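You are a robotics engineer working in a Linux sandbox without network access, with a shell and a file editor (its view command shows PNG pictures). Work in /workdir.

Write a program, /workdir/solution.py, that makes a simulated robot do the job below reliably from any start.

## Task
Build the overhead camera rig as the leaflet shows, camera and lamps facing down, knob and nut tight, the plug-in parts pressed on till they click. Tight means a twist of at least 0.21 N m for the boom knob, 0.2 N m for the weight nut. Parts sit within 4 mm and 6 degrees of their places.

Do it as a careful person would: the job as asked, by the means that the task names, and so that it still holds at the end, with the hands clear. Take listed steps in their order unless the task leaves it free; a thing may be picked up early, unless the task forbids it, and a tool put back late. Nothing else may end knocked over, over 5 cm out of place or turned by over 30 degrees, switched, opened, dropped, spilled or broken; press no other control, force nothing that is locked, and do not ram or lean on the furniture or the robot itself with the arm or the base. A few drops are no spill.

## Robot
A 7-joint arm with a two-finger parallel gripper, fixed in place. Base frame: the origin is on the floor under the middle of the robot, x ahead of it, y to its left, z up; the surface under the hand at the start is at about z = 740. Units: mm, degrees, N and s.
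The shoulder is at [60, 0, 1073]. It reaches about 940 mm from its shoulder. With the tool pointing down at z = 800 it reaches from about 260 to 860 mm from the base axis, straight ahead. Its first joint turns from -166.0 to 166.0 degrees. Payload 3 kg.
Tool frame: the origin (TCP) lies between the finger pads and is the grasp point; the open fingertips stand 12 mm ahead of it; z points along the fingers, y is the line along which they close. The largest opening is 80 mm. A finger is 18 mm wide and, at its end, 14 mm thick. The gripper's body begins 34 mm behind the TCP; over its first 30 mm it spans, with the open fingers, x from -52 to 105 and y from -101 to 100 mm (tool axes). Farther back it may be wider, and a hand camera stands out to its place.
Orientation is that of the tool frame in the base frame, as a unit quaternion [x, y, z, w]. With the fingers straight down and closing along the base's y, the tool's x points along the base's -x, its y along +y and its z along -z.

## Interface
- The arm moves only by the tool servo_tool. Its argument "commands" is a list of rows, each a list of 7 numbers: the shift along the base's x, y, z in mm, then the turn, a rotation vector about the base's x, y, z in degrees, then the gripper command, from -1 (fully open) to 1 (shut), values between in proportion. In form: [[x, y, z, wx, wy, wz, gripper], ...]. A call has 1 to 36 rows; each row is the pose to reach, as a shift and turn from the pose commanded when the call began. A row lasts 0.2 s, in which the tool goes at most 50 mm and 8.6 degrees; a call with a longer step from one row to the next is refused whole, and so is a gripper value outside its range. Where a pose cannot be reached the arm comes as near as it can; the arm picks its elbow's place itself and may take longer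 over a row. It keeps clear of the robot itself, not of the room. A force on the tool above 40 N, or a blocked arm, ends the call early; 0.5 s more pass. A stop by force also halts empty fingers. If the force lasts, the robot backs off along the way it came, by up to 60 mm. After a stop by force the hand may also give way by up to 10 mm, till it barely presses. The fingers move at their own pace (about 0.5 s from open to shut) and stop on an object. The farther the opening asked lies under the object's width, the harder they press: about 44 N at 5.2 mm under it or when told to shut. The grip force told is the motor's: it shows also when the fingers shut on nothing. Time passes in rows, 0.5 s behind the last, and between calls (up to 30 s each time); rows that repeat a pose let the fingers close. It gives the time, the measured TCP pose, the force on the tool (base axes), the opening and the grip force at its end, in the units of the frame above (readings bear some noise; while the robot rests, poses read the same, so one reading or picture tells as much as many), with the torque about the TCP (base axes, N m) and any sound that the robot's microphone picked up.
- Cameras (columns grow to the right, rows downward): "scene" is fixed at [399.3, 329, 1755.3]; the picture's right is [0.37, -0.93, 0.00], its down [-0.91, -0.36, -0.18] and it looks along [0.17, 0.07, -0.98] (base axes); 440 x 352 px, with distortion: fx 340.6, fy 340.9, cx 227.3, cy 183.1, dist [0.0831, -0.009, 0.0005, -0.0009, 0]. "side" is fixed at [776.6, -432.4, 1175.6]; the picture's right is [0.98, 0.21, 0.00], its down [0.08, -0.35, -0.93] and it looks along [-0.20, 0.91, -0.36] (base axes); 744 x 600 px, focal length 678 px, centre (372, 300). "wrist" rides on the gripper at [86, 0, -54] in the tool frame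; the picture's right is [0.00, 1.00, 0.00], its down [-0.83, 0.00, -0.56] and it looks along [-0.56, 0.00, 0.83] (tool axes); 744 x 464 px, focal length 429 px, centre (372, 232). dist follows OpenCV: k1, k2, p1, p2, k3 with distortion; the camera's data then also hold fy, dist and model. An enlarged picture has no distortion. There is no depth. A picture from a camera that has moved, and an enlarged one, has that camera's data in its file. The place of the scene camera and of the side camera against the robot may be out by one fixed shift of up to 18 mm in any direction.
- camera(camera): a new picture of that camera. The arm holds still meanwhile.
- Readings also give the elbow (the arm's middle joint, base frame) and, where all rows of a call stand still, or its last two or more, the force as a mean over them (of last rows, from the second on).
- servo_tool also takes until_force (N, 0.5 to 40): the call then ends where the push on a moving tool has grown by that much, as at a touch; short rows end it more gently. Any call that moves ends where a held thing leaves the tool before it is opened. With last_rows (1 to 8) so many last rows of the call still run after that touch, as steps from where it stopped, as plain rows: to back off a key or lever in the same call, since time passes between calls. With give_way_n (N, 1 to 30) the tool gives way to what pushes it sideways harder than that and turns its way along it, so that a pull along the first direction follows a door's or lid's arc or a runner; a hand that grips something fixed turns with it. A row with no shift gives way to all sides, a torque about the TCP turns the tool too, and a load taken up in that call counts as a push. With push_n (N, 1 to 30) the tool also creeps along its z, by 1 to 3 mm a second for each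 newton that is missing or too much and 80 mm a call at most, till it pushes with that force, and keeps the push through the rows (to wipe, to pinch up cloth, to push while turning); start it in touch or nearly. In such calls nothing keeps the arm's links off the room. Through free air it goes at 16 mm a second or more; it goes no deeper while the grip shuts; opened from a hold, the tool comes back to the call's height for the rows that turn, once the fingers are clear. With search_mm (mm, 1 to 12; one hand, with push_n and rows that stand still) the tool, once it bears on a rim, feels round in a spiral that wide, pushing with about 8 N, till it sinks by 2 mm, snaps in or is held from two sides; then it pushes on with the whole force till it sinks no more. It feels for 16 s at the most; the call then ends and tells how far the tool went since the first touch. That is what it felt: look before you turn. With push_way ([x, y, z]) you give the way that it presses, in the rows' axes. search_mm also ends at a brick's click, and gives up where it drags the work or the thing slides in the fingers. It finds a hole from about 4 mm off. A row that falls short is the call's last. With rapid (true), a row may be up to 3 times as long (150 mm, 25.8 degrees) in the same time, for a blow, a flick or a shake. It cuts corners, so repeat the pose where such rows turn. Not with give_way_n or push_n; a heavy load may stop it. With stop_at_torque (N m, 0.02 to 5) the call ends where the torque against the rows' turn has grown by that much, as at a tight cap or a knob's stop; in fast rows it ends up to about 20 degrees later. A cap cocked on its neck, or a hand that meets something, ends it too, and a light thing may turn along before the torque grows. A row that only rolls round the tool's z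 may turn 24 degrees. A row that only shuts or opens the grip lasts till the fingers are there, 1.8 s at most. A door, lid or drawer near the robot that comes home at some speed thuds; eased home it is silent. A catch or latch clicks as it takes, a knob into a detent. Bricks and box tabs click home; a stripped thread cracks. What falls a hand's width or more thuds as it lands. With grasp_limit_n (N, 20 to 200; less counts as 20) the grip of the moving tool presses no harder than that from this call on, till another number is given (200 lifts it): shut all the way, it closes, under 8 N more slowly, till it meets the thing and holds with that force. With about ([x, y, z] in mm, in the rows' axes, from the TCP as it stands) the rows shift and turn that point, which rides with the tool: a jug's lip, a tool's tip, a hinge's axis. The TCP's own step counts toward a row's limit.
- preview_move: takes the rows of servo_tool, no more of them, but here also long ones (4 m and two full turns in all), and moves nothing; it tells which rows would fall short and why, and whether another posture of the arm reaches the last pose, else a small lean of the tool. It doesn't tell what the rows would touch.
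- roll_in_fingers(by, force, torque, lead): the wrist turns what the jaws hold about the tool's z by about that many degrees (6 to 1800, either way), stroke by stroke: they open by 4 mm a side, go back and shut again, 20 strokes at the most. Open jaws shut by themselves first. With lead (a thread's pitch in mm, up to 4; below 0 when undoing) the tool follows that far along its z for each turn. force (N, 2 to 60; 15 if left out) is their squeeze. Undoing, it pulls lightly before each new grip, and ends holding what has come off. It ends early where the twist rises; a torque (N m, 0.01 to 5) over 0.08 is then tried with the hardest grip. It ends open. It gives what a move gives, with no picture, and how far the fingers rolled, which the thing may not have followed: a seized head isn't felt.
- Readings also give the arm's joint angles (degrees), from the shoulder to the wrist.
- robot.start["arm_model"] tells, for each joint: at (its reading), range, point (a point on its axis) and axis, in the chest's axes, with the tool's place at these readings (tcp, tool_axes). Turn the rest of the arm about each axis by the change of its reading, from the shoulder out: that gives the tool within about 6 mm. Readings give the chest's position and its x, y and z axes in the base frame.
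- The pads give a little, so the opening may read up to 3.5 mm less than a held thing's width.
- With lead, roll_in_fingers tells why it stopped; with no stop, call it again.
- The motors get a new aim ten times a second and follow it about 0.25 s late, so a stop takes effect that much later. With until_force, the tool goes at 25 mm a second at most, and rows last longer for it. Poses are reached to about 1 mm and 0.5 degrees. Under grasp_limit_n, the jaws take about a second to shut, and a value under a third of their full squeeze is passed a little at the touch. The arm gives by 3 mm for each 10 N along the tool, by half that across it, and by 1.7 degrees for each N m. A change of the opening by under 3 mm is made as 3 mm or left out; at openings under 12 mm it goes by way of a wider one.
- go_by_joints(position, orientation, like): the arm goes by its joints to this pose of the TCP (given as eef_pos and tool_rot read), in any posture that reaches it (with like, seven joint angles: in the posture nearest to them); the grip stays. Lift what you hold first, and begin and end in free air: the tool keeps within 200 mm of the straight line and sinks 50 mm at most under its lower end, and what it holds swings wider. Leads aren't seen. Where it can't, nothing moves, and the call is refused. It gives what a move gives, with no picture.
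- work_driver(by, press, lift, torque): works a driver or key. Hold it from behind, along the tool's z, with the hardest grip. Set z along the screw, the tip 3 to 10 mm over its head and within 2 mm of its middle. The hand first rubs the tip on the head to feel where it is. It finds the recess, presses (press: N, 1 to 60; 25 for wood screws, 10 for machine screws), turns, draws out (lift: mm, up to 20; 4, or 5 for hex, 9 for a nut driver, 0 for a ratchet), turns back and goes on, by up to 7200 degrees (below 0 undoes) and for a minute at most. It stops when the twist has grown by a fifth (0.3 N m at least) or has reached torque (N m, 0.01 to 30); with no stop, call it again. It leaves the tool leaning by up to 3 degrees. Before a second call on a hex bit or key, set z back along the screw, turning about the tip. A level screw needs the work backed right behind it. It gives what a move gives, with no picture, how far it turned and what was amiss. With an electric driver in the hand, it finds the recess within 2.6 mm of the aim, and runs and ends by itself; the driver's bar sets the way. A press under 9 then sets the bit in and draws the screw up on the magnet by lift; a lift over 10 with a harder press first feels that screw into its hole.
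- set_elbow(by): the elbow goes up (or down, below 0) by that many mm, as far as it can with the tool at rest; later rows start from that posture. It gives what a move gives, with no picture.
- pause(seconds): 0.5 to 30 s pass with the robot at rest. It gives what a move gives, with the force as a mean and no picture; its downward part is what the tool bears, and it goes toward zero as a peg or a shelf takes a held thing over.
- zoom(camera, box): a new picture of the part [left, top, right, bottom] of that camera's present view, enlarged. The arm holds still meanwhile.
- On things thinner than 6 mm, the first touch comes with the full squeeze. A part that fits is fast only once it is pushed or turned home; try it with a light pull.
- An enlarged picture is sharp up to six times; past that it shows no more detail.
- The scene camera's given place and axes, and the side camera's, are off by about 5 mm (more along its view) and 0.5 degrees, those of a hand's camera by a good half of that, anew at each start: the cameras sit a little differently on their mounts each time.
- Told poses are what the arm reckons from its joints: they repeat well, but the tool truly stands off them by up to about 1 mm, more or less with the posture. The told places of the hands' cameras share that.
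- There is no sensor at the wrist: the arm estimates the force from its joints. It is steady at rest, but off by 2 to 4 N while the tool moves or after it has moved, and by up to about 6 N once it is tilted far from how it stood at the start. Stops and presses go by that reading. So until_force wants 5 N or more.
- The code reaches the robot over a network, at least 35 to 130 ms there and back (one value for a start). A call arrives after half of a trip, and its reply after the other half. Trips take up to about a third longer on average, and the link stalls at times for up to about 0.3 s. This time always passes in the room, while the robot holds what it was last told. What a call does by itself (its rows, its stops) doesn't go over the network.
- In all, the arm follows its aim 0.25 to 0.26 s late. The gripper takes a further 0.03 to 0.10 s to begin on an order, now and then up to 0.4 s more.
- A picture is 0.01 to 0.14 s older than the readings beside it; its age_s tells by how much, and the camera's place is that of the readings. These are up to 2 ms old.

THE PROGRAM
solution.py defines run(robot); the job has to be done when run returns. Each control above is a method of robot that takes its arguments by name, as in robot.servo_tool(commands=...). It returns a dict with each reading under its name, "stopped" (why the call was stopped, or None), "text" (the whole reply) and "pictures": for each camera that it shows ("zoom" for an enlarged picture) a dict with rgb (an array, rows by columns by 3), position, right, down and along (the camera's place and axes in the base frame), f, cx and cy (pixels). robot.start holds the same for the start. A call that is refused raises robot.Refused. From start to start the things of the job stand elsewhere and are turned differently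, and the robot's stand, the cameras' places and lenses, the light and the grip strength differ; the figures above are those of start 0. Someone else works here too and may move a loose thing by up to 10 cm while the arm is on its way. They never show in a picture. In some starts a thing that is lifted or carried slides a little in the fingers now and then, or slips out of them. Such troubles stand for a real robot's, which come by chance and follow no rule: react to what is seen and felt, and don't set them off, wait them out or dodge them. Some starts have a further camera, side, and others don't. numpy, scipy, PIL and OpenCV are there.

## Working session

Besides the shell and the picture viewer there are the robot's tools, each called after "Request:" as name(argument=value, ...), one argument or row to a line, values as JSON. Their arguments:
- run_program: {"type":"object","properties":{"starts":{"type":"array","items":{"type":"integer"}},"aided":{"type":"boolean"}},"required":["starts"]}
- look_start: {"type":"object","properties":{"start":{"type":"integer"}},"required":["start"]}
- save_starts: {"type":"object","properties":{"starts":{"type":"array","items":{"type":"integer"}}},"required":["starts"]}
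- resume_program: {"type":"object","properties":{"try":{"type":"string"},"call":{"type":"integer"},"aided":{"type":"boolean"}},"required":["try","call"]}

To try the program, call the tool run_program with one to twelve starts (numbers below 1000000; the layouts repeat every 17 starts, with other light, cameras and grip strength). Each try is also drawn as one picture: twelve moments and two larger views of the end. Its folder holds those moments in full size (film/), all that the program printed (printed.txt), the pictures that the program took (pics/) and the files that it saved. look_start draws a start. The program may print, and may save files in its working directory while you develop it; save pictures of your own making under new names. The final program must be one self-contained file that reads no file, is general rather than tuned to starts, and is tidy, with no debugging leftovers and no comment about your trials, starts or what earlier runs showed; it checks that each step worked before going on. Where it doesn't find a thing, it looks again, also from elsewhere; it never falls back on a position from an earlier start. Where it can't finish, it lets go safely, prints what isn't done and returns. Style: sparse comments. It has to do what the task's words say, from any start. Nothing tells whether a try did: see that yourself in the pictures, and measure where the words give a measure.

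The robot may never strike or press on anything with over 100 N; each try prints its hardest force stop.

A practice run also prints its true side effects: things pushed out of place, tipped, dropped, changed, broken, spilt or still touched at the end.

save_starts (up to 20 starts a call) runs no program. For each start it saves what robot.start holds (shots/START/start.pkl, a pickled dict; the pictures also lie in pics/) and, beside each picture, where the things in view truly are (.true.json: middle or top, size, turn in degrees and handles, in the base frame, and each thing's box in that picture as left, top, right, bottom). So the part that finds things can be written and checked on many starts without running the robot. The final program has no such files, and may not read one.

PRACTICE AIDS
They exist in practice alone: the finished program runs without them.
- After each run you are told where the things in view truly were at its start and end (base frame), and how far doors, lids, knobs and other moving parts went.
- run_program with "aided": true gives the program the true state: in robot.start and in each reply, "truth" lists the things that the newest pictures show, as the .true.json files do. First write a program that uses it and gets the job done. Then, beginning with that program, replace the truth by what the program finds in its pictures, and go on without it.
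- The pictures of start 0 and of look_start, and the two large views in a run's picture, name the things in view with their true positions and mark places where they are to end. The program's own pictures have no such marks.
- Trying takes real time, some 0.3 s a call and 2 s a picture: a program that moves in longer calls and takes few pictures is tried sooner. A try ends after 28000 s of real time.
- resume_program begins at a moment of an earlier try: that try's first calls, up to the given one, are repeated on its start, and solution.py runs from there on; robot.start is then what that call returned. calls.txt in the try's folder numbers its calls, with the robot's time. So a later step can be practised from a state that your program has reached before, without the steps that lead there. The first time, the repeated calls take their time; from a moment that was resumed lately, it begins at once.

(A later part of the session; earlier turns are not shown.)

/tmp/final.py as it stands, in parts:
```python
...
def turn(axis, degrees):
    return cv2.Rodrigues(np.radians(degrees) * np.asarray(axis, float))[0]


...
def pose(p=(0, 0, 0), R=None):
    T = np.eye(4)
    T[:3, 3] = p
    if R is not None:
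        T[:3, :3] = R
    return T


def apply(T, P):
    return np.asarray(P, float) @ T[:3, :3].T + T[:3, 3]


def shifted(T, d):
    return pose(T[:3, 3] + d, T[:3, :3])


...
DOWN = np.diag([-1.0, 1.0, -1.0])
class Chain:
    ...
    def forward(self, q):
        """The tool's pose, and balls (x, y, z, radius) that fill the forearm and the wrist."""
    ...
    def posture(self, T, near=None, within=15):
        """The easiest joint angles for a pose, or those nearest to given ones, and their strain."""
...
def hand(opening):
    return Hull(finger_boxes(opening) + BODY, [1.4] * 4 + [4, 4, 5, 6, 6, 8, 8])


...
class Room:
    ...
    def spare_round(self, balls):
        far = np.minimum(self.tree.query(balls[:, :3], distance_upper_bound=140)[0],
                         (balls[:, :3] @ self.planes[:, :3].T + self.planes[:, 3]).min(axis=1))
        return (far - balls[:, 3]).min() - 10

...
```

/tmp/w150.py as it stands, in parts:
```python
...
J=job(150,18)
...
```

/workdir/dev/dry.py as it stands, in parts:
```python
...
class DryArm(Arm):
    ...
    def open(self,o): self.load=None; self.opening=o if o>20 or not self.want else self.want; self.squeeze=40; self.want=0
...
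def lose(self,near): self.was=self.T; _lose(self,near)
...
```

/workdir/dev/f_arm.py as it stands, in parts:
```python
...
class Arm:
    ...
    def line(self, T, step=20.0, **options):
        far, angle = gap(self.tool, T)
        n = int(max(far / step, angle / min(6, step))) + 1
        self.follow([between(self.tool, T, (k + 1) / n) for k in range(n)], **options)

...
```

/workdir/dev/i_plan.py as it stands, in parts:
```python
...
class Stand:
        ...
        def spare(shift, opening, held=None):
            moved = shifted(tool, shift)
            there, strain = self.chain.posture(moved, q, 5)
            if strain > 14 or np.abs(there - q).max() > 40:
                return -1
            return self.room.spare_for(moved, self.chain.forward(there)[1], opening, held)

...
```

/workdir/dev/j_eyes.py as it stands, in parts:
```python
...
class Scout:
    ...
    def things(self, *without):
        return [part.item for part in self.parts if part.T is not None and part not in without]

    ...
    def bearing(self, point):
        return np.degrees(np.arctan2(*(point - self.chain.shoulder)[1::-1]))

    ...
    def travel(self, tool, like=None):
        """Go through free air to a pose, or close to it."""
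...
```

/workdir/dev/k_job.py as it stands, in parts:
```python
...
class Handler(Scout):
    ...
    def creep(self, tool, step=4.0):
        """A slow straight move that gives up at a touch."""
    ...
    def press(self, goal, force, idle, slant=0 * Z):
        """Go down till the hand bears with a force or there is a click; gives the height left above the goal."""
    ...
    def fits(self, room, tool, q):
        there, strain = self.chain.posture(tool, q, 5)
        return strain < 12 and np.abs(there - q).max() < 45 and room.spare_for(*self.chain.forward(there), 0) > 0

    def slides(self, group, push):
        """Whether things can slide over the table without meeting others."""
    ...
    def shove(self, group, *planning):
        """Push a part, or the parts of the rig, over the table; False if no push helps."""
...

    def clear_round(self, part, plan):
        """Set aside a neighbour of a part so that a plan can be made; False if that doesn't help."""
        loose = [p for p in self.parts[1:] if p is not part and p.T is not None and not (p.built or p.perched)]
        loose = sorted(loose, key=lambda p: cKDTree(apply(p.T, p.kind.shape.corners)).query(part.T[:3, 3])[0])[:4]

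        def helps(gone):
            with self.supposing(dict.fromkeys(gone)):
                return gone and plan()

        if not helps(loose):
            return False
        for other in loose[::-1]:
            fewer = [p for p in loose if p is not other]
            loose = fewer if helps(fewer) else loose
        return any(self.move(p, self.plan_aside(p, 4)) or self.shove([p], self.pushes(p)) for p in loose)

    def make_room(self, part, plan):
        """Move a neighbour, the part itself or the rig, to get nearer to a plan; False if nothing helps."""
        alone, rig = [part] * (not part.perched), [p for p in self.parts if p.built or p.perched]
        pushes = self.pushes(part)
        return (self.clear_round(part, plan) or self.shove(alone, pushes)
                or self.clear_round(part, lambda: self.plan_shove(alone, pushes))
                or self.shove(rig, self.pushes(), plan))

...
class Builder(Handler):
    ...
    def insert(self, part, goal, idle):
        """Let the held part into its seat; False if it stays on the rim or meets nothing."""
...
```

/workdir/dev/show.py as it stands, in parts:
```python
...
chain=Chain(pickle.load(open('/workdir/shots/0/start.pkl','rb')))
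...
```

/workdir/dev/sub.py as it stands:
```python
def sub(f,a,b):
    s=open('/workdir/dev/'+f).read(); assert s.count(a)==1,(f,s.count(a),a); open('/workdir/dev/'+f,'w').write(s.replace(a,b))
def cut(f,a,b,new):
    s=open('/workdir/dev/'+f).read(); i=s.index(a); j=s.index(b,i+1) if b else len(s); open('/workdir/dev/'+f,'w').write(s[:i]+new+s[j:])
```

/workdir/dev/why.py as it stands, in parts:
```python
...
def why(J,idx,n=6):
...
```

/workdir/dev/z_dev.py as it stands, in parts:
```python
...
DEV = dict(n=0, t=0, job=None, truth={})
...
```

```bash
cd /workdir && cat dev/resume.py; cat dev/x_rep.py; cat dev/f_arm.py; tail -22 runs/039_start150/calls.txt | cut -c1-150; cat build.sh final.sh
```

```text
"""resume.py RUNDIR VIEW [extra.py]: solution.py that goes on from the state at that view; prints the call number"""
import sys,pickle,base64,glob,subprocess,zlib
d='/workdir/runs/'+sys.argv[1]; n=int(sys.argv[2])
p=pickle.load(open(f'{d}/v{n:03d}.pkl','rb')); b=pickle.load(open(f'{d}/bench.pkl','rb'))
st=pickle.load(open('/workdir/shots/0/start.pkl','rb')); p['model']=st['arm_model']; p['scene']={k:v for k,v in st['pictures']['scene'].items() if k!='rgb'}
subprocess.run('cd /workdir; sh build.sh a_ b_ c_ d_k e_ f_ g_ h_ i_ j_ k_ z_',shell=True)
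s=open('/workdir/solution.py').read()+f'''
import base64, zlib
STATE = pickle.loads(zlib.decompress(base64.b64decode({base64.b64encode(zlib.compress(pickle.dumps((p,b))))!r})))
def survey(self):
    p, b = STATE; self.bench.__dict__.update(b); self.arm.mount = p["mount"]; self.charted = True
    for k, (x, (T, built)) in enumerate(zip(self.parts, p["parts"])):
        x.T, x.built = T, built; x.fast = x.fast or built
        if "flags" in p: x.perched, x.fast, x.tumbled = p["flags"][k]
    self.site = self.base.T
    if p["load"]:
        self.carried = x = next(x for x in self.parts if x.kind.name == p["load"][0] and not x.built); x.misses = 1
        self.arm.load = Load(x.kind, p["load"][1], self.arm.opening); self.arm.grip = 1.0
Builder.survey = survey
_run2 = run
def run(robot):
    robot.start.setdefault("arm_model", STATE[0]["model"]); robot.start["pictures"].setdefault("scene", STATE[0]["scene"]); _run2(robot)
if STATE[0]["parts"][0][1]: Builder.choose_site = lambda self: None
'''+(open(sys.argv[3]).read() if len(sys.argv)>3 else '')
open('/workdir/solution.py','w').write(s)
print([l for l in open(d+'/calls.txt') if 'camera' in l][n-1])


_repose = Arm.repose
def repose(self, q):
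    before = self.q.copy()
    try:
        _repose(self, q); log("repose", before.round(), q.round(), self.q.round(), self.tool[:3, 3].round())
    except Trouble as t:
        log("REFUSED", self.q.round(), q.round(), self.tool[:3, 3].round(), lean(-self.tool[:3, 2]))
        for name, f in [("again", lambda: _repose(self, q)), ("half", lambda: _repose(self, (q + self.q) / 2)), ("same", lambda: _repose(self, self.q)),
                        ("exact", lambda: _repose(self, self.chain.posture(self.tool, q, 3)[0])), ("elbow", lambda: self.call("set_elbow", by=30)), ("again", lambda: _repose(self, q))]:
            try: f(); log("  ok", name, self.q.round())
            except Trouble as t: log("  no", name, t)
        DEV["refused"] = DEV.get("refused", 0) + 1
Arm.repose = repose
def work(self):
    self.survey()
    for far, z in ((355, 970), (372, 883), (400, 830), (330, 900)):
        for yaw in (0, 70, -70, 150):
            for tilt in (0, 15, -15):
                R = turn(Z, 33)
                tool = pose(np.r_[self.chain.shoulder[:2], z + 40] + far * R[:, 0], R @ turn(Y, tilt) @ turn(Z, yaw) @ DOWN)
                if self.chain.posture(tool)[1] < 11 and DEV.get("refused", 0) < 8:
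                    with contextlib.suppress(Trouble): self.travel(tool)
Builder.work = work


class Trouble(Exception):
    """A step did not go as planned."""


class NoWay(Trouble):
    """A move was not begun."""


class NoPlan(Trouble):
    """No move is known that would help."""


@dataclasses.dataclass
class Load:
    """A held part; hold is the tool's pose in the part's frame."""

    kind: Kind
    hold: np.ndarray
    width: float
    astray: bool = False


def camera_of(picture):
    axes = np.c_[picture["right"], picture["down"], picture["along"]]
    return pose(picture["position"], Rotation.from_matrix(axes).as_matrix())


class Arm:
    """The robot's controls, in absolute poses."""

    def __init__(self, robot):
        self.robot, self.chain, self.load, self.sounds = robot, Chain(robot.start), None, ""
        self.note(robot.start)
        self.grip = float(np.clip(1 - self.opening / 40, -1, 1))
        self.mount = inv(self.tool) @ camera_of(robot.start["pictures"]["wrist"])
        self.told_axes = self.mount[:3, :3]

    def note(self, reply):
        self.tool = pose(reply["eef_pos"], Rotation.from_quat(reply["tool_rot"]).as_matrix())
        self.q, self.opening, self.squeeze = np.array(reply["joint angles"]), reply["opening"], reply["finger_force"]
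        self.force, self.stopped = np.array(reply.get("mean force", reply["contact_force"])), reply.get("stopped")
        self.sounds += str(reply.get("heard", ""))

    def call(self, control, **arguments):
        try:
            self.note(getattr(self.robot, control)(**arguments))
        except self.robot.Refused as refusal:
            raise NoWay(f"{control} was refused: {refusal}") from None
        if self.load and (self.opening < self.load.width - 9 or self.squeeze < 1):
            name, self.load = self.load.kind.name, None
            raise Trouble(f"the {name} slipped out of the fingers")

    def shift(self, by=(0, 0, 0), rows=3, **options):
        self.call("servo_tool", commands=[[*map(float, by), 0, 0, 0, self.grip]] * rows, **options)

    def follow(self, poses, **options):
        """Go through the poses, one a row; only a call with options may be stopped."""
        while poses:
            turned = np.array([gap(self.tool, T)[1] for T in poses[:34]] + [180])
            count = max(1, np.argmax(turned > 150))
            now, poses = poses[:count], poses[count:]
            rows = [[*(T[:3, 3] - self.tool[:3, 3]), *rotvec(T @ inv(self.tool)), self.grip] for T in now]
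            self.call("servo_tool", commands=np.array(rows + rows[-1:] * 2).tolist(), **options)
            if self.stopped and options:
                return
            if self.stopped:
                raise Trouble(f"the arm was stopped: {self.stopped}")

    def line(self, T, step=20.0, **options):
        far, angle = gap(self.tool, T)
        n = int(max(far / step, angle / min(6, step))) + 1
        self.follow([between(self.tool, T, (k + 1) / n) for k in range(n)], **options)

    def reach(self, T, step=20.0):
        """A straight move that ends right on the pose."""
        for _ in range(3):
            self.line(T, step)
            far, angle = gap(self.tool, T)
            if far < 0.25 and angle < 0.3:
                return
        if far > 1.5 or angle > 1.5:
            raise Trouble("the arm does not reach its aim")

    def swing(self, start, end, speed):
        """Go along a straight line in the joints, starting and ending gently, and bring the elbow after."""
        for n in itertools.count(2):
            shares = np.arange(n + 1) / n
            shares = 0.4 * shares + 0.3 * (1 - np.cos(np.pi * shares))
            poses = [self.chain.forward(start + s * (end - start))[0] for s in shares]
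            if np.all(np.array([gap(*pair) for pair in zip(poses, poses[1:])]) / speed < (42, 7.5)):
                break
        self.follow(poses[1:])
        if np.abs(self.q - end).max() > 10:
            place, turned = self.tool[:3, 3].tolist(), Rotation.from_matrix(self.tool[:3, :3]).as_quat().tolist()
            with contextlib.suppress(NoWay):
                self.call("go_by_joints", position=place, orientation=turned, like=end.tolist())
            if np.abs(self.q - end).max() > 10:  # DEV
                log("elbow off", self.q.round(), end.round())  # DEV

    def open(self, opening):
        self.load, self.grip = None, float(np.clip(1 - opening / 40, -1, 1))
        if abs(self.opening - opening) > 1 or self.grip == 1:
            self.shift()

    def roll(self, by, lead, torque):
        self.call("roll_in_fingers", by=by, force=30, torque=torque, lead=lead)
        self.grip = float(np.clip(1 - self.opening / 40, -1, 1))

    def look(self):
        picture = self.robot.camera(camera="wrist")["pictures"]["wrist"]
        tool = pose(self.tool[:3, 3], camera_of(picture)[:3, :3] @ self.told_axes.T)
        return View(picture, tool, self.mount, [(fingers(round(self.opening)), tool)])
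46 109.4 s servo_tool
47 111.0 s servo_tool
48 114.0 s servo_tool
49 115.7 s servo_tool
50 115.8 s camera
51 122.0 s servo_tool
52 124.4 s servo_tool
53 125.7 s go_by_joints
54 125.8 s camera
55 129.4 s servo_tool
56 129.5 s camera
57 134.2 s servo_tool
58 134.3 s camera
59 136.8 s servo_tool
60 136.9 s camera
61 139.3 s servo_tool
62 139.4 s camera
63 158.7 s servo_tool
64 161.7 s servo_tool
65 164.7 s servo_tool
66 165.8 s go_by_joints
67 165.9 s camera
cd /workdir/dev; for f in "$@"; do cat $f*.py; done > ../solution.py; python3 -m py_compile ../solution.py
cd /workdir/dev; cat a_*.py b_*.py c_*.py d_k*.py e_*.py f_*.py g_*.py h_*.py i_*.py j_*.py k_*.py | grep -v '# DEV$' > ${1:-../solution.py}; python3 -m py_compile ${1:-../solution.py}
```

```bash
cd /workdir && cat dev/c_parts.py
```

```text
def boom_shape():
    solids = [
        Rod(30, (0, 13.6), "grey", at=(-70, 0)),
        Rod(7.8, (13.6, 55), at=(-70, 0)),
        Block((-59, -16), 19.8, (0, 13.6), "grey"),
        Block(32, 32, (0, 19.6), "grey", Block(13.5, 13.5, (-0.01, 19.61))),
        Block((16, 101), 19.8, (0, 13.6), "grey"),
        Rod(5.5, (13.6, 24.2), at=(62, 0)),
        Block((101, 169), 51.4, (0, 3.8), "grey", Rod(35, (-0.01, 3.81), at=(135, 0))),
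        Block((101, 169), 51.4, (3.8, 13.5), "grey", Block((104.2, 165.8), 45.4, (3.79, 13.51))),
    ]
    for side in (-1, 1):
        at = (135, 62 * side)
        solids.append(Rod(42.7, (0, 11.5), "grey", Rod(33.2, (-0.01, 11.51), at=at), at=at))
        solids.append(Block((127, 143), sorted((25.7 * side, 42 * side)), (0, 11), "grey"))
    return Shape(*solids, step=2.5)


def blind(diameter, depth):
    return Rod(diameter, (-0.01, depth), rims=(0,))


class Kind:
    """A sort of part.

    symmetry: equal turns about z (0: round). tilts: the turns (axis, degrees) in which it can rest.
    grips: the closing axis, the width along it, and the spans of the faces along the other two axes.
    skirt: the height that the fingers must keep above at its seat.
    """

    def __init__(self, name, shape, symmetry, paint, tilts, grips, skirt=2.0, joint="loose", soft=False):
        self.name, self.shape, self.symmetry, self.paint = name, shape, symmetry, paint
        self.grips, self.skirt, self.joint, self.soft = grips, skirt, joint, soft
        self.rests = [self.resting(turn(*tilt)) for tilt in tilts]
        self.core = shape.skin[shape.paints == paint, :3].mean(axis=0)

    def resting(self, R, floor=0.0):
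        """The pose in which it lies on a floor, turned by R, with its middle over the origin."""
        return pose(np.r_[-(R @ self.shape.middle)[:2], floor - (self.shape.corners @ R[2]).min()], R)

    def as_laid_out(self, T):
        return abs(T[2, 2] - self.rests[0][2, 2]) < 0.01

    def teeters(self, rest):
        """Poses from which it settles into a way of resting when it is let go."""
        axes = [axis for axis in (X, Y)[not self.symmetry:] if abs(axis @ rest[:3, 2]) < 0.5]
        pairs = ([self.resting(turn(axis, share * angle) @ rest[:3, :3]) for share in (1, 1.6)]
                 for angle in (15, -15, 22, -22) for axis in axes)
        return [T for T, further in pairs if (apply(further, self.shape.middle) - apply(T, self.shape.middle))[2] > 0]

    def settled(self, T):
        """The pose, set level if it is within a few degrees of a way of resting."""
        ups = np.array([(rest @ S)[2, :3] for rest in self.rests for S in self.alike(2)]) @ T[:3, :3].T
        tilt = np.degrees(np.cross(ups[ups[:, 2].argmax()], Z))
        return nudged(T, np.r_[0, 0, 0, tilt], apply(T, self.shape.middle)) if np.linalg.norm(tilt) < 5 else T

    def alike(self, step=15):
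        return [pose(R=turn(Z, a)) for a in np.arange(0, 360, 360 / self.symmetry if self.symmetry else step)]


UP, SIDE, FLANK, OVER = (Z, 0), (Y, 90), (X, 90), (X, 180)
AXIS = (0, 0)

BASE = Kind("base", Shape(
    Rod(130, (0, 15.7), "black"), Rod((130, 122.2), (15.7, 20), "black", rims=(1,)),
    Block(18, 18, (20, 40.6), "steel"), step=2.5),
    4, "black", [UP], [(1, 18, (-8, 8), (22, 40))])
THICK = Kind("thick pole", Shape(
    Block(27, 27, (0, 85), "blue", Block(18.6, 18.6, (-0.01, 23))), Block(15.2, 15.2, (85, 104), "steel")),
    4, "blue", [SIDE, UP], [(1, 27, (-12, 12), (25, 84))], joint="snap")
THIN = Kind("thin pole", Shape(
    Block(23, 23, (0, 79.7), "steel", Block(15.8, 15.8, (-0.01, 21))), Block(13, 13, (79.7, 98.3), "steel"),
    Rod(8, (98.3, 111.8), "steel")),
    4, "steel", [UP, SIDE], [(1, 23, (-10, 10), (25, 79))], joint="snap")
BOOM = Kind("boom", boom_shape(), 1, "grey", [UP], [
    (1, 32, (-15, 15), (1, 19)), (1, 20, (27, 90), (1, 13)), (1, 20, (-46, -27), (1, 13))])
KNOB = Kind("boom knob", Shape(Rod(33, (0, 17), "orange", blind(9, 14)), step=1.5),
            0, "orange", [UP, OVER, SIDE], [(1, 33, AXIS, (1, 17)), (2, 18, (-10, 10), (-10, 10))], 3, "screw")
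WEIGHT = Kind("counterweight", Shape(
    Rod(39.8, (0, 8.8), "steel", Rod(9.3, (-0.01, 8.81))),
    Rod((39.8, 38.4), (8.8, 10), "steel", Rod((9.3, 11.4), (8.79, 10.01), rims=(1,)), rims=(1,)), step=1.5),
    0, "steel", [UP, SIDE], [(1, 40, AXIS, (0, 10)), (2, 10, (-14, 14), (-14, 14))], 1.5)
NUT = Kind("weight nut", Shape(Rod(27, (0, 15.9), "brass", blind(9, 13)), step=1.5),
           0, "brass", [UP, OVER, SIDE], [(1, 27, AXIS, (1, 16)), (2, 17, (-8, 8), (-8, 8))], 3, "screw")
CAMERA = Kind("camera", Shape(
    Rod(31, (0, 13), "black"), Block(58, 41.2, (13, 37.3), "black"),
    Block(41.9, 29.6, (37.3, 42), "black", Block(36.7, 24.6, (38, 42.01)))),
    2, "black", [UP, OVER, FLANK, SIDE], [(1, 43, (-24, 24), (14, 37)), (0, 59, (-17, 17), (14, 37))], 24.5)
BATTERY = Kind("battery", Shape(
    Block(35, 23, (0, 0.5), "green"), Block(36, 24, (0.5, 18), "green"), Block(34, 22, (18, 19), "green"), step=1.5),
    2, "green", [UP, OVER, FLANK, SIDE], [(1, 24, (-17, 17), (1, 17)), (0, 36, (-11, 11), (1, 17))], 7, "snap")
LAMP = Kind("lamp", Shape(
    Rod(31.6, (0, 13.7), "white"), Rod(40.2, (13.7, 27.7), "white"),
    Rod((40.2, 36.2), (27.7, 30), "white", rims=(1,)), Rod(12, (30, 30.2), rims=(1,)), step=1.5),
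    0, "white", [UP, OVER, SIDE, (Y, 72.6)], [(1, 40, AXIS, (14, 28)), (2, 30, (-10, 10), (-10, 10))], 16)
MICROPHONE = Kind("microphone", Shape(
    Rod(19.7, (0, 30), "black", blind(6.5, 12)), Rod(14, (30, 45.5), "steel"),
    Rod((14, 10), (45.5, 47.6), "steel", rims=(1,)), step=1.5),
    0, "black", [SIDE, UP], [(1, 20, AXIS, (1, 29)), (2, 48, (-4, 4), (-4, 4))], joint="snap")
WINDSHIELD = Kind("windshield", Shape(
    Rod(28, (0, 17.5), "red", blind(15, 17)), Rod((28, 25.2), (17.5, 24.4), "red", rims=()),
    Rod((25.2, 13.2), (24.4, 30), "red", rims=()), step=1.5),
    0, "red", [UP, SIDE], [(1, 28, AXIS, (1, 19))], joint="snap", soft=True)
```

```bash
cd /workdir && cp dev/k_job.py /tmp/k_job_v2.py && python3 - <<'EOF'
import sys; sys.path.insert(0,'dev')
exec(open('dev/sub.py').read())
sub('k_job.py','''    def clear_round(self, part, plan):''','''    def drag(self, part):
        """Draw in a thing that is too far out to get behind, with the shut fingertips on its top."""
        arm, room, own = self.arm, self.bench.room(self.things(part)), apply(part.T, part.kind.shape.cloud)
        top = own[own[:, 2] > own[:, 2].max() - 1].mean(axis=0)
        pushes = [push for push in self.pushes(part) if self.slides([part], push)]
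        for push, tilt, yaw in itertools.product(pushes, (15, 25, 35, 45), (180, 0)):
            R = turn(Z, self.bearing(top)) @ turn(Y, -tilt) @ turn(Z, yaw) @ DOWN
            tool = pose(top - R @ (-9 * np.sign(R[2, 0]), 0, 12), R)
            q, stops = self.chain.posture(tool)[0], (50 * Z, 0 * Z, push / 2, push, push + 50 * Z)
            if q is not None and all(self.fits(room, shifted(tool, d), q) for d in stops):
                log("drag", part.kind.name, push, tilt, yaw, top)  # DEV
                arm.open(0)
                self.way_out = Z
                self.travel(shifted(tool, 50 * Z), q)
                self.creep(shifted(tool, 8 * Z))
                idle, arm.sounds = arm.force, ""
                self.press(tool, 8, idle)
                arm.line(shifted(arm.tool, push), 3, until_force=20)
                log("dragged", arm.force - idle, arm.tool[:3, 3] - tool[:3, 3], arm.stopped)  # DEV
                arm.line(shifted(arm.tool, 50 * Z), 10)
                part.lose(top + push)
                return True
        return False

    def clear_round(self, part, plan):''')
sub('k_job.py','''                or self.shove(rig, self.pushes(), plan))''','''                or self.shove(rig, self.pushes(), plan) or any(map(self.drag, alone)))''')
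EOF
cat >> /tmp/w150.py <<'EOF'
print('----')
log=print
J.arm.open=lambda o: 1/0
try: print(J.drag(p))
except ZeroDivisionError: print('planned')
EOF
python3 /tmp/w150.py | tail -3 | cut -c1-200; python3 dev/resume.py 039_start150 17; grep -n "def bearing" -A3 dev/j_eyes.py
```

```text
 [   0.     0.     0.     1. ]]
----
False
62 139.4 s camera

27:    def bearing(self, point):
28-        return np.degrees(np.arctan2(*(point - self.chain.shoulder)[1::-1]))
29-
30-    def room(self):
```

```bash
cd /workdir && cat > /tmp/w2.py <<'EOF'
exec(open('/tmp/w150.py').read().split("why(J,1,14)")[0])
p=J.parts[1]; self=J; part=p
room, own = self.bench.room(self.things(part)), apply(part.T, part.kind.shape.cloud)
top = own[own[:, 2] > own[:, 2].max() - 1].mean(axis=0); print(top, [ (x.kind.name,x.T[:3,3]) for x in J.parts if x.T is not None and x.T[0,3]>650])
for tilt,yaw in itertools.product((15,25,35,45,55),(180,0)):
    R = turn(Z, self.bearing(top)) @ turn(Y, -tilt) @ turn(Z, yaw) @ DOWN
    tool = pose(top - R @ (-9 * np.sign(R[2, 0]), 0, 12), R)
    q,s=chain.posture(tool); print(tilt,yaw,q,round(s,1))
    if q is None: continue
    for push in J.pushes(p)[[0,1,5,6,8]]:
        out=[]
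        for d in (50 * Z, 0 * Z, push / 2, push, push + 50 * Z):
            there,st=chain.posture(shifted(tool,d),q,5)
            if there is None: out.append('none'); continue
            T,balls=chain.forward(there)
            out.append(f"s{st:.0f} dq{np.abs(there-q).max():.0f} h{room.spare(hand(0),T):.0f} b{room.spare_round(balls):.0f}")
        print('    ',push,out)
EOF
python3 /tmp/w2.py | cut -c1-220
```

```text
[(False, True, 0), (False, False, 0), (False, False, 0)]
[925.1  90.1 768. ] [('thick pole', array([951.4,  58.4, 754.4])), ('thin pole', array([651.3,  58.9, 741. ])), ('boom', array([ 757.1, -260. ,  740.7])), ('counterweight', array([ 787.2, -110.1,  740.9])), ('weight nut'
15 180 None inf
15 0 None inf
25 180 [   6.5   85.8   -1.7   28.3    2.1   41.  -180.5] 28.5
     [-140.     0.6    0. ] ['s4 dq16 h-15 b59', 's29 dq0 h-15 b46', 's0 dq49 h15 b20', 's0 dq70 h15 b14', 's0 dq73 h15 b63']
     [-89.2  12.3   0. ] ['s4 dq16 h-15 b59', 's29 dq0 h-15 b46', 's0 dq38 h4 b33', 's0 dq55 h15 b13', 's0 dq58 h15 b62']
     [-40.6  19.5   0. ] ['s4 dq16 h-15 b59', 's29 dq0 h-15 b46', 's1 dq25 h-8 b50', 's0 dq36 h-1 b37', 's0 dq40 h15 b111']
     [-25.4  37.2   0. ] ['s4 dq16 h-15 b59', 's29 dq0 h-15 b46', 's3 dq18 h-8 b57', 's1 dq26 h7 b49', 's0 dq31 h7 b95']
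     [-44.9  -3.4   0. ] ['s4 dq16 h-15 b59', 's29 dq0 h-15 b46', 's1 dq27 h-8 b49', 's0 dq39 h5 b34', 's0 dq43 h15 b117']
25 0 [ 6.5 85.8 -1.7 28.3  2.1 41.  -0.5] 28.4
     [-134.3   39.5    0. ] ['s4 dq16 h-8 b59', 's28 dq0 h-9 b46', 's0 dq47 h15 b22', 's0 dq67 h15 b16', 's0 dq70 h15 b64']
     [-136.1  -32.9    0. ] ['s4 dq16 h-8 b59', 's28 dq0 h-9 b46', 's0 dq49 h15 b22', 's0 dq70 h-5 b21', 's0 dq73 h4 b67']
     [-55.1  71.1   0. ] ['s4 dq16 h-8 b59', 's28 dq0 h-9 b46', 's0 dq27 h9 b48', 's0 dq38 h15 b42', 's0 dq42 h15 b122']
     [-34.9  28.3   0. ] ['s4 dq16 h-8 b59', 's28 dq0 h-9 b46', 's1 dq22 h-8 b52', 's0 dq32 h3 b41', 's0 dq37 h14 b105']
     [-16.1  42.    0. ] ['s4 dq16 h-8 b59', 's28 dq0 h-9 b46', 's7 dq13 h-8 b60', 's3 dq18 h14 b57', 's1 dq25 h15 b85']
35 180 [   4.7   75.1    1.9   53.1   -3.8   16.8 -178. ] 1.3
     [-140.    -1.7    0. ] ['s0 dq8 h-8 b62', 's1 dq0 h-8 b29', 's0 dq31 h15 b-14', 's1 dq50 h15 b2', 's0 dq53 h15 b43']
     [-83.2  34.3   0. ] ['s0 dq8 h-8 b62', 's1 dq0 h-8 b29', 's0 dq20 h9 b-3', 's0 dq33 h15 b-18', 's0 dq37 h15 b32']
     [-36.1  26.8   0. ] ['s0 dq8 h-8 b62', 's1 dq0 h-8 b29', 's0 dq10 h-8 b15', 's0 dq17 h6 b3', 's0 dq21 h15 b44']
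     [-54.9  71.3   0. ] ['s0 dq8 h-8 b62', 's1 dq0 h-8 b29', 's0 dq13 h10 b10', 's0 dq21 h15 b6', 's0 dq26 h15 b46']
     [-44.7   5.2   0. ] ['s0 dq8 h-8 b62', 's1 dq0 h-8 b29', 's0 dq12 h-6 b11', 's0 dq21 h13 b-3', 's0 dq26 h15 b40']
35 0 [ 6.3 75.1 -0.5 53.1  1.  16.8 -0.5] 1.2
     [-135.8   33.9    0. ] ['s0 dq8 h-8 b60', 's1 dq0 h-8 b27', 's0 dq29 h7 b-18', 's0 dq48 h7 b-1', 's0 dq51 h15 b40']
     [-83.9  32.7   0. ] ['s0 dq8 h-8 b60', 's1 dq0 h-8 b27', 's0 dq20 h7 b-5', 's0 dq33 h7 b-19', 's0 dq37 h15 b31']
     [-56.3  70.2   0. ] ['s0 dq8 h-8 b60', 's1 dq0 h-8 b27', 's0 dq13 h7 b8', 's0 dq22 h7 b5', 's0 dq26 h15 b45']
     [-35.3  27.9   0. ] ['s0 dq8 h-8 b60', 's1 dq0 h-8 b27', 's0 dq9 h-8 b13', 's0 dq17 h7 b1', 's0 dq21 h15 b42']
     [-16.6  41.8   0. ] ['s0 dq8 h-8 b60', 's1 dq0 h-8 b27', 's1 dq4 h-8 b21', 's0 dq7 h7 b18', 's0 dq12 h15 b54']
45 180 [   4.7   74.9    1.1   59.4   -5.9    0.8 -175.5] 0.8
     [-138.7  -18.7    0. ] ['s0 dq8 h-2 b25', 's1 dq0 h-8 b1', 's2 dq27 h15 b-38', 's10 dq46 h-8 b-17', 's7 dq50 h15 b28']
     [-129.5   53.2    0. ] ['s0 dq8 h-2 b25', 's1 dq0 h-8 b1', 's2 dq24 h15 b-53', 's7 dq41 h8 b-4', 's4 dq45 h15 b21']
     [-85.6 110.8   0. ] ['s0 dq8 h-2 b25', 's1 dq0 h-8 b1', 's0 dq15 h15 b-30', 's1 dq26 h15 b8', 's1 dq30 h15 b32']
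     [-110.8  -85.6    0. ] ['s0 dq8 h-2 b25', 's1 dq0 h-8 b1', 's1 dq23 h15 b-37', 's6 dq39 h12 b-13', 's4 dq43 h15 b13']
     [-44.7   5.    0. ] ['s0 dq8 h-2 b25', 's1 dq0 h-8 b1', 's0 dq10 h1 b-20', 's1 dq19 h15 b-36', 's0 dq24 h15 b3']
45 0 [ 6.1 74.8 -0.1 59.5  0.7  0.7 -0.5] 0.7
     [-140.     0.2    0. ] ['s0 dq8 h-2 b21', 's1 dq0 h-11 b-4', 's2 dq27 h-11 b-52', 's10 dq46 h-11 b-14', 's7 dq50 h-6 b26']
     [-121.2   70.2    0. ] ['s0 dq8 h-2 b21', 's1 dq0 h-11 b-4', 's1 dq23 h-11 b-50', 's5 dq38 h-11 b2', 's3 dq42 h15 b26']
     [-33.6  30.    0. ] ['s0 dq8 h-2 b21', 's1 dq0 h-11 b-4', 's0 dq7 h-11 b-20', 's0 dq13 h-11 b-35', 's0 dq19 h15 b2']
     [-44.1   9.2   0. ] ['s0 dq8 h-2 b21', 's1 dq0 h-11 b-4', 's0 dq10 h-11 b-26', 's1 dq18 h-11 b-46', 's0 dq23 h15 b-3']
     [-39.1  81.1   0. ] ['s0 dq8 h-2 b21', 's1 dq0 h-11 b-4', 's0 dq7 h-11 b-19', 's0 dq13 h-11 b-8', 's0 dq17 h15 b20']
55 180 [   6.    78.    -1.2   59.9   -3.7  -12.9 -175.5] 3.5
     [-139.5   11.7    0. ] ['s2 dq8 h7 b-7', 's4 dq0 h-8 b-22', 's14 dq26 h15 b-55', 's17 dq150 h-8 b-29', 's11 dq143 h4 b9']
     [-87.8  20.    0. ] ['s2 dq8 h7 b-7', 's4 dq0 h-8 b-22', 's8 dq18 h15 b-59', 's18 dq31 h12 b-50', 's14 dq36 h15 b-30']
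     [-40.1  20.5   0. ] ['s2 dq8 h7 b-7', 's4 dq0 h-8 b-22', 's5 dq9 h6 b-44', 's7 dq16 h15 b-63', 's6 dq22 h15 b-40']
     [-86.  -26.6   0. ] ['s2 dq8 h7 b-7', 's4 dq0 h-8 b-22', 's9 dq18 h15 b-44', 's19 dq32 h9 b-40', 's15 dq37 h15 b-8']
     [-44.9  -2.3   0. ] ['s2 dq8 h7 b-7', 's4 dq0 h-8 b-22', 's5 dq10 h9 b-39', 's9 dq19 h15 b-54', 's7 dq25 h15 b-33']
55 0 [  5.9  77.9   0.1  59.9   0.4 -12.9  -0.5] 3.5
     [-138.6  -19.5    0. ] ['s2 dq8 h7 b-12', 's4 dq0 h-29 b-28', 's14 dq27 h-29 b-55', 's19 dq154 h-29 b-44', 's11 dq147 h-6 b4']
     [-129.8   52.5    0. ] ['s2 dq8 h7 b-12', 's4 dq0 h-29 b-28', 's12 dq24 h-29 b-61', 's19 dq150 h-29 b11', 's23 dq45 h12 b18']
     [-86.3 -25.4   0. ] ['s2 dq8 h7 b-12', 's4 dq0 h-29 b-28', 's9 dq18 h-29 b-53', 's19 dq32 h-29 b-43', 's15 dq37 h15 b-14']
     [-86.2 110.3   0. ] ['s2 dq8 h7 b-12', 's4 dq0 h-29 b-28', 's7 dq15 h-29 b-42', 's11 dq24 h-29 b-10', 's9 dq30 h15 b29']
     [-110.3  -86.2    0. ] ['s2 dq8 h7 b-12', 's4 dq0 h-29 b-28', 's11 dq23 h-29 b-40', 's25 dq39 h-29 b-16', 's21 dq43 h15 b2']
```

```bash
cd /workdir && python3 - <<'EOF'
exec(open('dev/sub.py').read())
sub('k_job.py','''        top = own[own[:, 2] > own[:, 2].max() - 1].mean(axis=0)
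        pushes = [push for push in self.pushes(part) if self.slides([part], push)]
        for push, tilt, yaw in itertools.product(pushes, (15, 25, 35, 45), (180, 0)):
            R = turn(Z, self.bearing(top)) @ turn(Y, -tilt) @ turn(Z, yaw) @ DOWN
            tool = pose(top - R @ (-9 * np.sign(R[2, 0]), 0, 12), R)
''','''        face = own[own[:, 2] > own[:, 2].max() - 1]
        inner = face[np.argsort(np.linalg.norm(face - self.chain.shoulder, axis=1))[:len(face) // 3 + 1]]
        tops = face.mean(axis=0), inner.mean(axis=0)
        pushes = [push for push in self.pushes(part) if self.slides([part], push)]
        for push, top, tilt, yaw in itertools.product(pushes, tops, (15, 25, 35, 45), range(0, 360, 45)):
            R = turn(Z, self.bearing(top)) @ turn(Y, -tilt) @ turn(Z, yaw) @ DOWN
            tool = pose(top + R @ ((9, 14, 12) * np.sign(R[2].round(2))), R)
''')
EOF
time python3 /tmp/w150.py | tail -3 | cut -c1-200; python3 dev/resume.py 039_start150 17
```

```text
----
drag thick pole [-83.3  34.    0. ] 25 135 [905.6 107.6 768. ]
planned
62 139.4 s camera

real	0m7.015s
user	0m6.964s
sys	0m0.052s
```

Request:
resume_program(
  try="039_start150",
  call=62,
)

```text
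start 150: the program ran to its end; ended at 1524 s after 716 calls; force stops 0; side effects: none; picture: runs/040_start150/film.png
truly, at the start (base frame, mm): rig base middle [576.0, -210.0, 761.0], turned -13.0 degrees; boom arm middle [758.0, -302.0, 768.0], turned -90.0 degrees; counterweight middle [788.0, -110.0, 745.0], turned 155.0 degrees; counterweight middle [440.0, 68.0, 745.0], turned 30.0 degrees; counterweight middle [425.0, -68.0, 745.0], turned 165.0 degrees; small camera middle [538.0, -71.0, 761.0], turned 13.0 degrees; puck lamp middle [696.0, -111.0, 755.0], turned 5.0 degrees; puck lamp middle [583.0, 36.0, 755.0], turned 71.0 degrees; thick pole middle [853.0, 103.0, 753.0], turned 140.0 degrees; thin pole middle [652.0, 59.0, 796.0], turned -128.0 degrees; boom knob middle [638.0, -498.0, 749.0], turned -38.0 degrees; weight nut middle [826.0, -31.0, 748.0], turned -7.0 degrees; camera battery middle [478.0, -413.0, 749.0], turned 47.0 degrees; plug-in microphone middle [559.0, -418.0, 750.0], turned 163.0 degrees; foam windshield middle [809.0, -467.0, 755.0], turned 105.0 degrees
truly, at the end (base frame, mm): rig base middle [576.0, -210.0, 761.0], turned -13.0 degrees; boom arm middle [617.0, -221.0, 953.0], turned -15.0 degrees; counterweight middle [509.0, -191.0, 954.0], turned 63.0 degrees; counterweight middle [508.0, -191.0, 964.0], turned -16.0 degrees; counterweight middle [509.0, -192.0, 944.0], turned 165.0 degrees; small camera middle [706.0, -246.0, 938.0], turned -15.0 degrees; puck lamp middle [723.0, -185.0, 938.0], turned 124.0 degrees; puck lamp middle [691.0, -305.0, 938.0], turned -79.0 degrees; thick pole middle [576.0, -210.0, 813.0], turned -14.0 degrees; thin pole middle [576.0, -210.0, 902.0],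 turned -14.0 degrees; boom knob middle [576.0, -210.0, 954.0], turned 157.0 degrees; weight nut middle [509.0, -191.0, 978.0], turned 148.0 degrees; camera battery middle [706.0, -246.0, 965.0], turned -15.0 degrees; plug-in microphone middle [636.0, -226.0, 963.0], turned -105.0 degrees; foam windshield middle [636.0, -226.0, 984.0], turned -149.0 degrees
The rig is built.
```

```bash
cd /workdir; head -24 runs/040_start150/log.txt | cut -c1-170; grep -c . runs/040_start150/log.txt; grep TROUBLE runs/040_start150/log.txt
```

```text
139|0 drag thick pole [-84.7 -30.3   0. ] 25 135 [905.3 107.7 767.9]
168|0 press 8 [-5.9 -0.6  8.2] [-0.3 -0.6  0.1] 
175|0 dragged [ 1.6 -3.7  4. ] [-83.5 -31.4  -1. ] None
196|2 track 0.77 [0.3 8. ]
196|2 identify thick pole [np.float64(0.78), np.float64(0.15), np.float64(0.13)]
203|2 travel off [1.7 0.3] [ 9.5 57.2 -2.  62.5 -3.5 58.8 69.4] [ 9.2 56.9 -1.8 63.  -3.7 58.3 69.5]
214|5 study thick pole 0.72 [ 0. -1.  0.] -0.5 [848.6  77.8 754. ]
214|5 fetch thick pole [(np.float64(4.9), 45), (np.float64(2.8), 45)] [ 3.8  0.  67.8]
225|6 examine thick pole 0.87 0.91 [0.4 0. ]
230|7 examine thick pole 0.88 0.94 [0.2 0. ]
237|7 grip thick pole 27 27.0 39.1 [-2.3  1.2  1. ]
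237|8 gauge 0.93 0.99 [ 0.6 -0.2 -0.1] [-0.1  0.3  0.2]
249|11 gauge 0.96 1.02 [ 0.1 -0.1 -0. ] [-0.  -0.3  0.1]
249|11 track 0.85 [0.8 5.1]
249|11 aim 0.66 [ 0.1 -0.1  0.2] [0.1 0.1 2.9]
251|12 gauge 0.96 1.02 [ 0.1 -0.   0. ] [-0.  -0.1  0. ]
264|12 press 8 [-2.2  1.5  8.8] [ 0.2 -0.3  1. ] 
267|12   reply None snap [-4.9  4.1 18.9] ['work', 'persist', 'advance', 'put_on', 'press', 'shift']
267|12 press 31 [-6.5  2.6 21. ] [ 0.2  0.2 -0.2] snap
275|15 track 0.65 [0.3 0.3]
275|15 aim 0.0 [0. 0. 0.] [0. 0. 0.]
275|15 judge thick pole 0.89 0.33 [-0.4  0.  -0.1] 2.8 True
275|15 fetch thin pole [(np.float64(0.0), 0), (np.float64(0.0), 0)] [ 0.   0.  83.2]
288|16 examine thin pole 0.74 0.96 [0.5 0. ]
229
```

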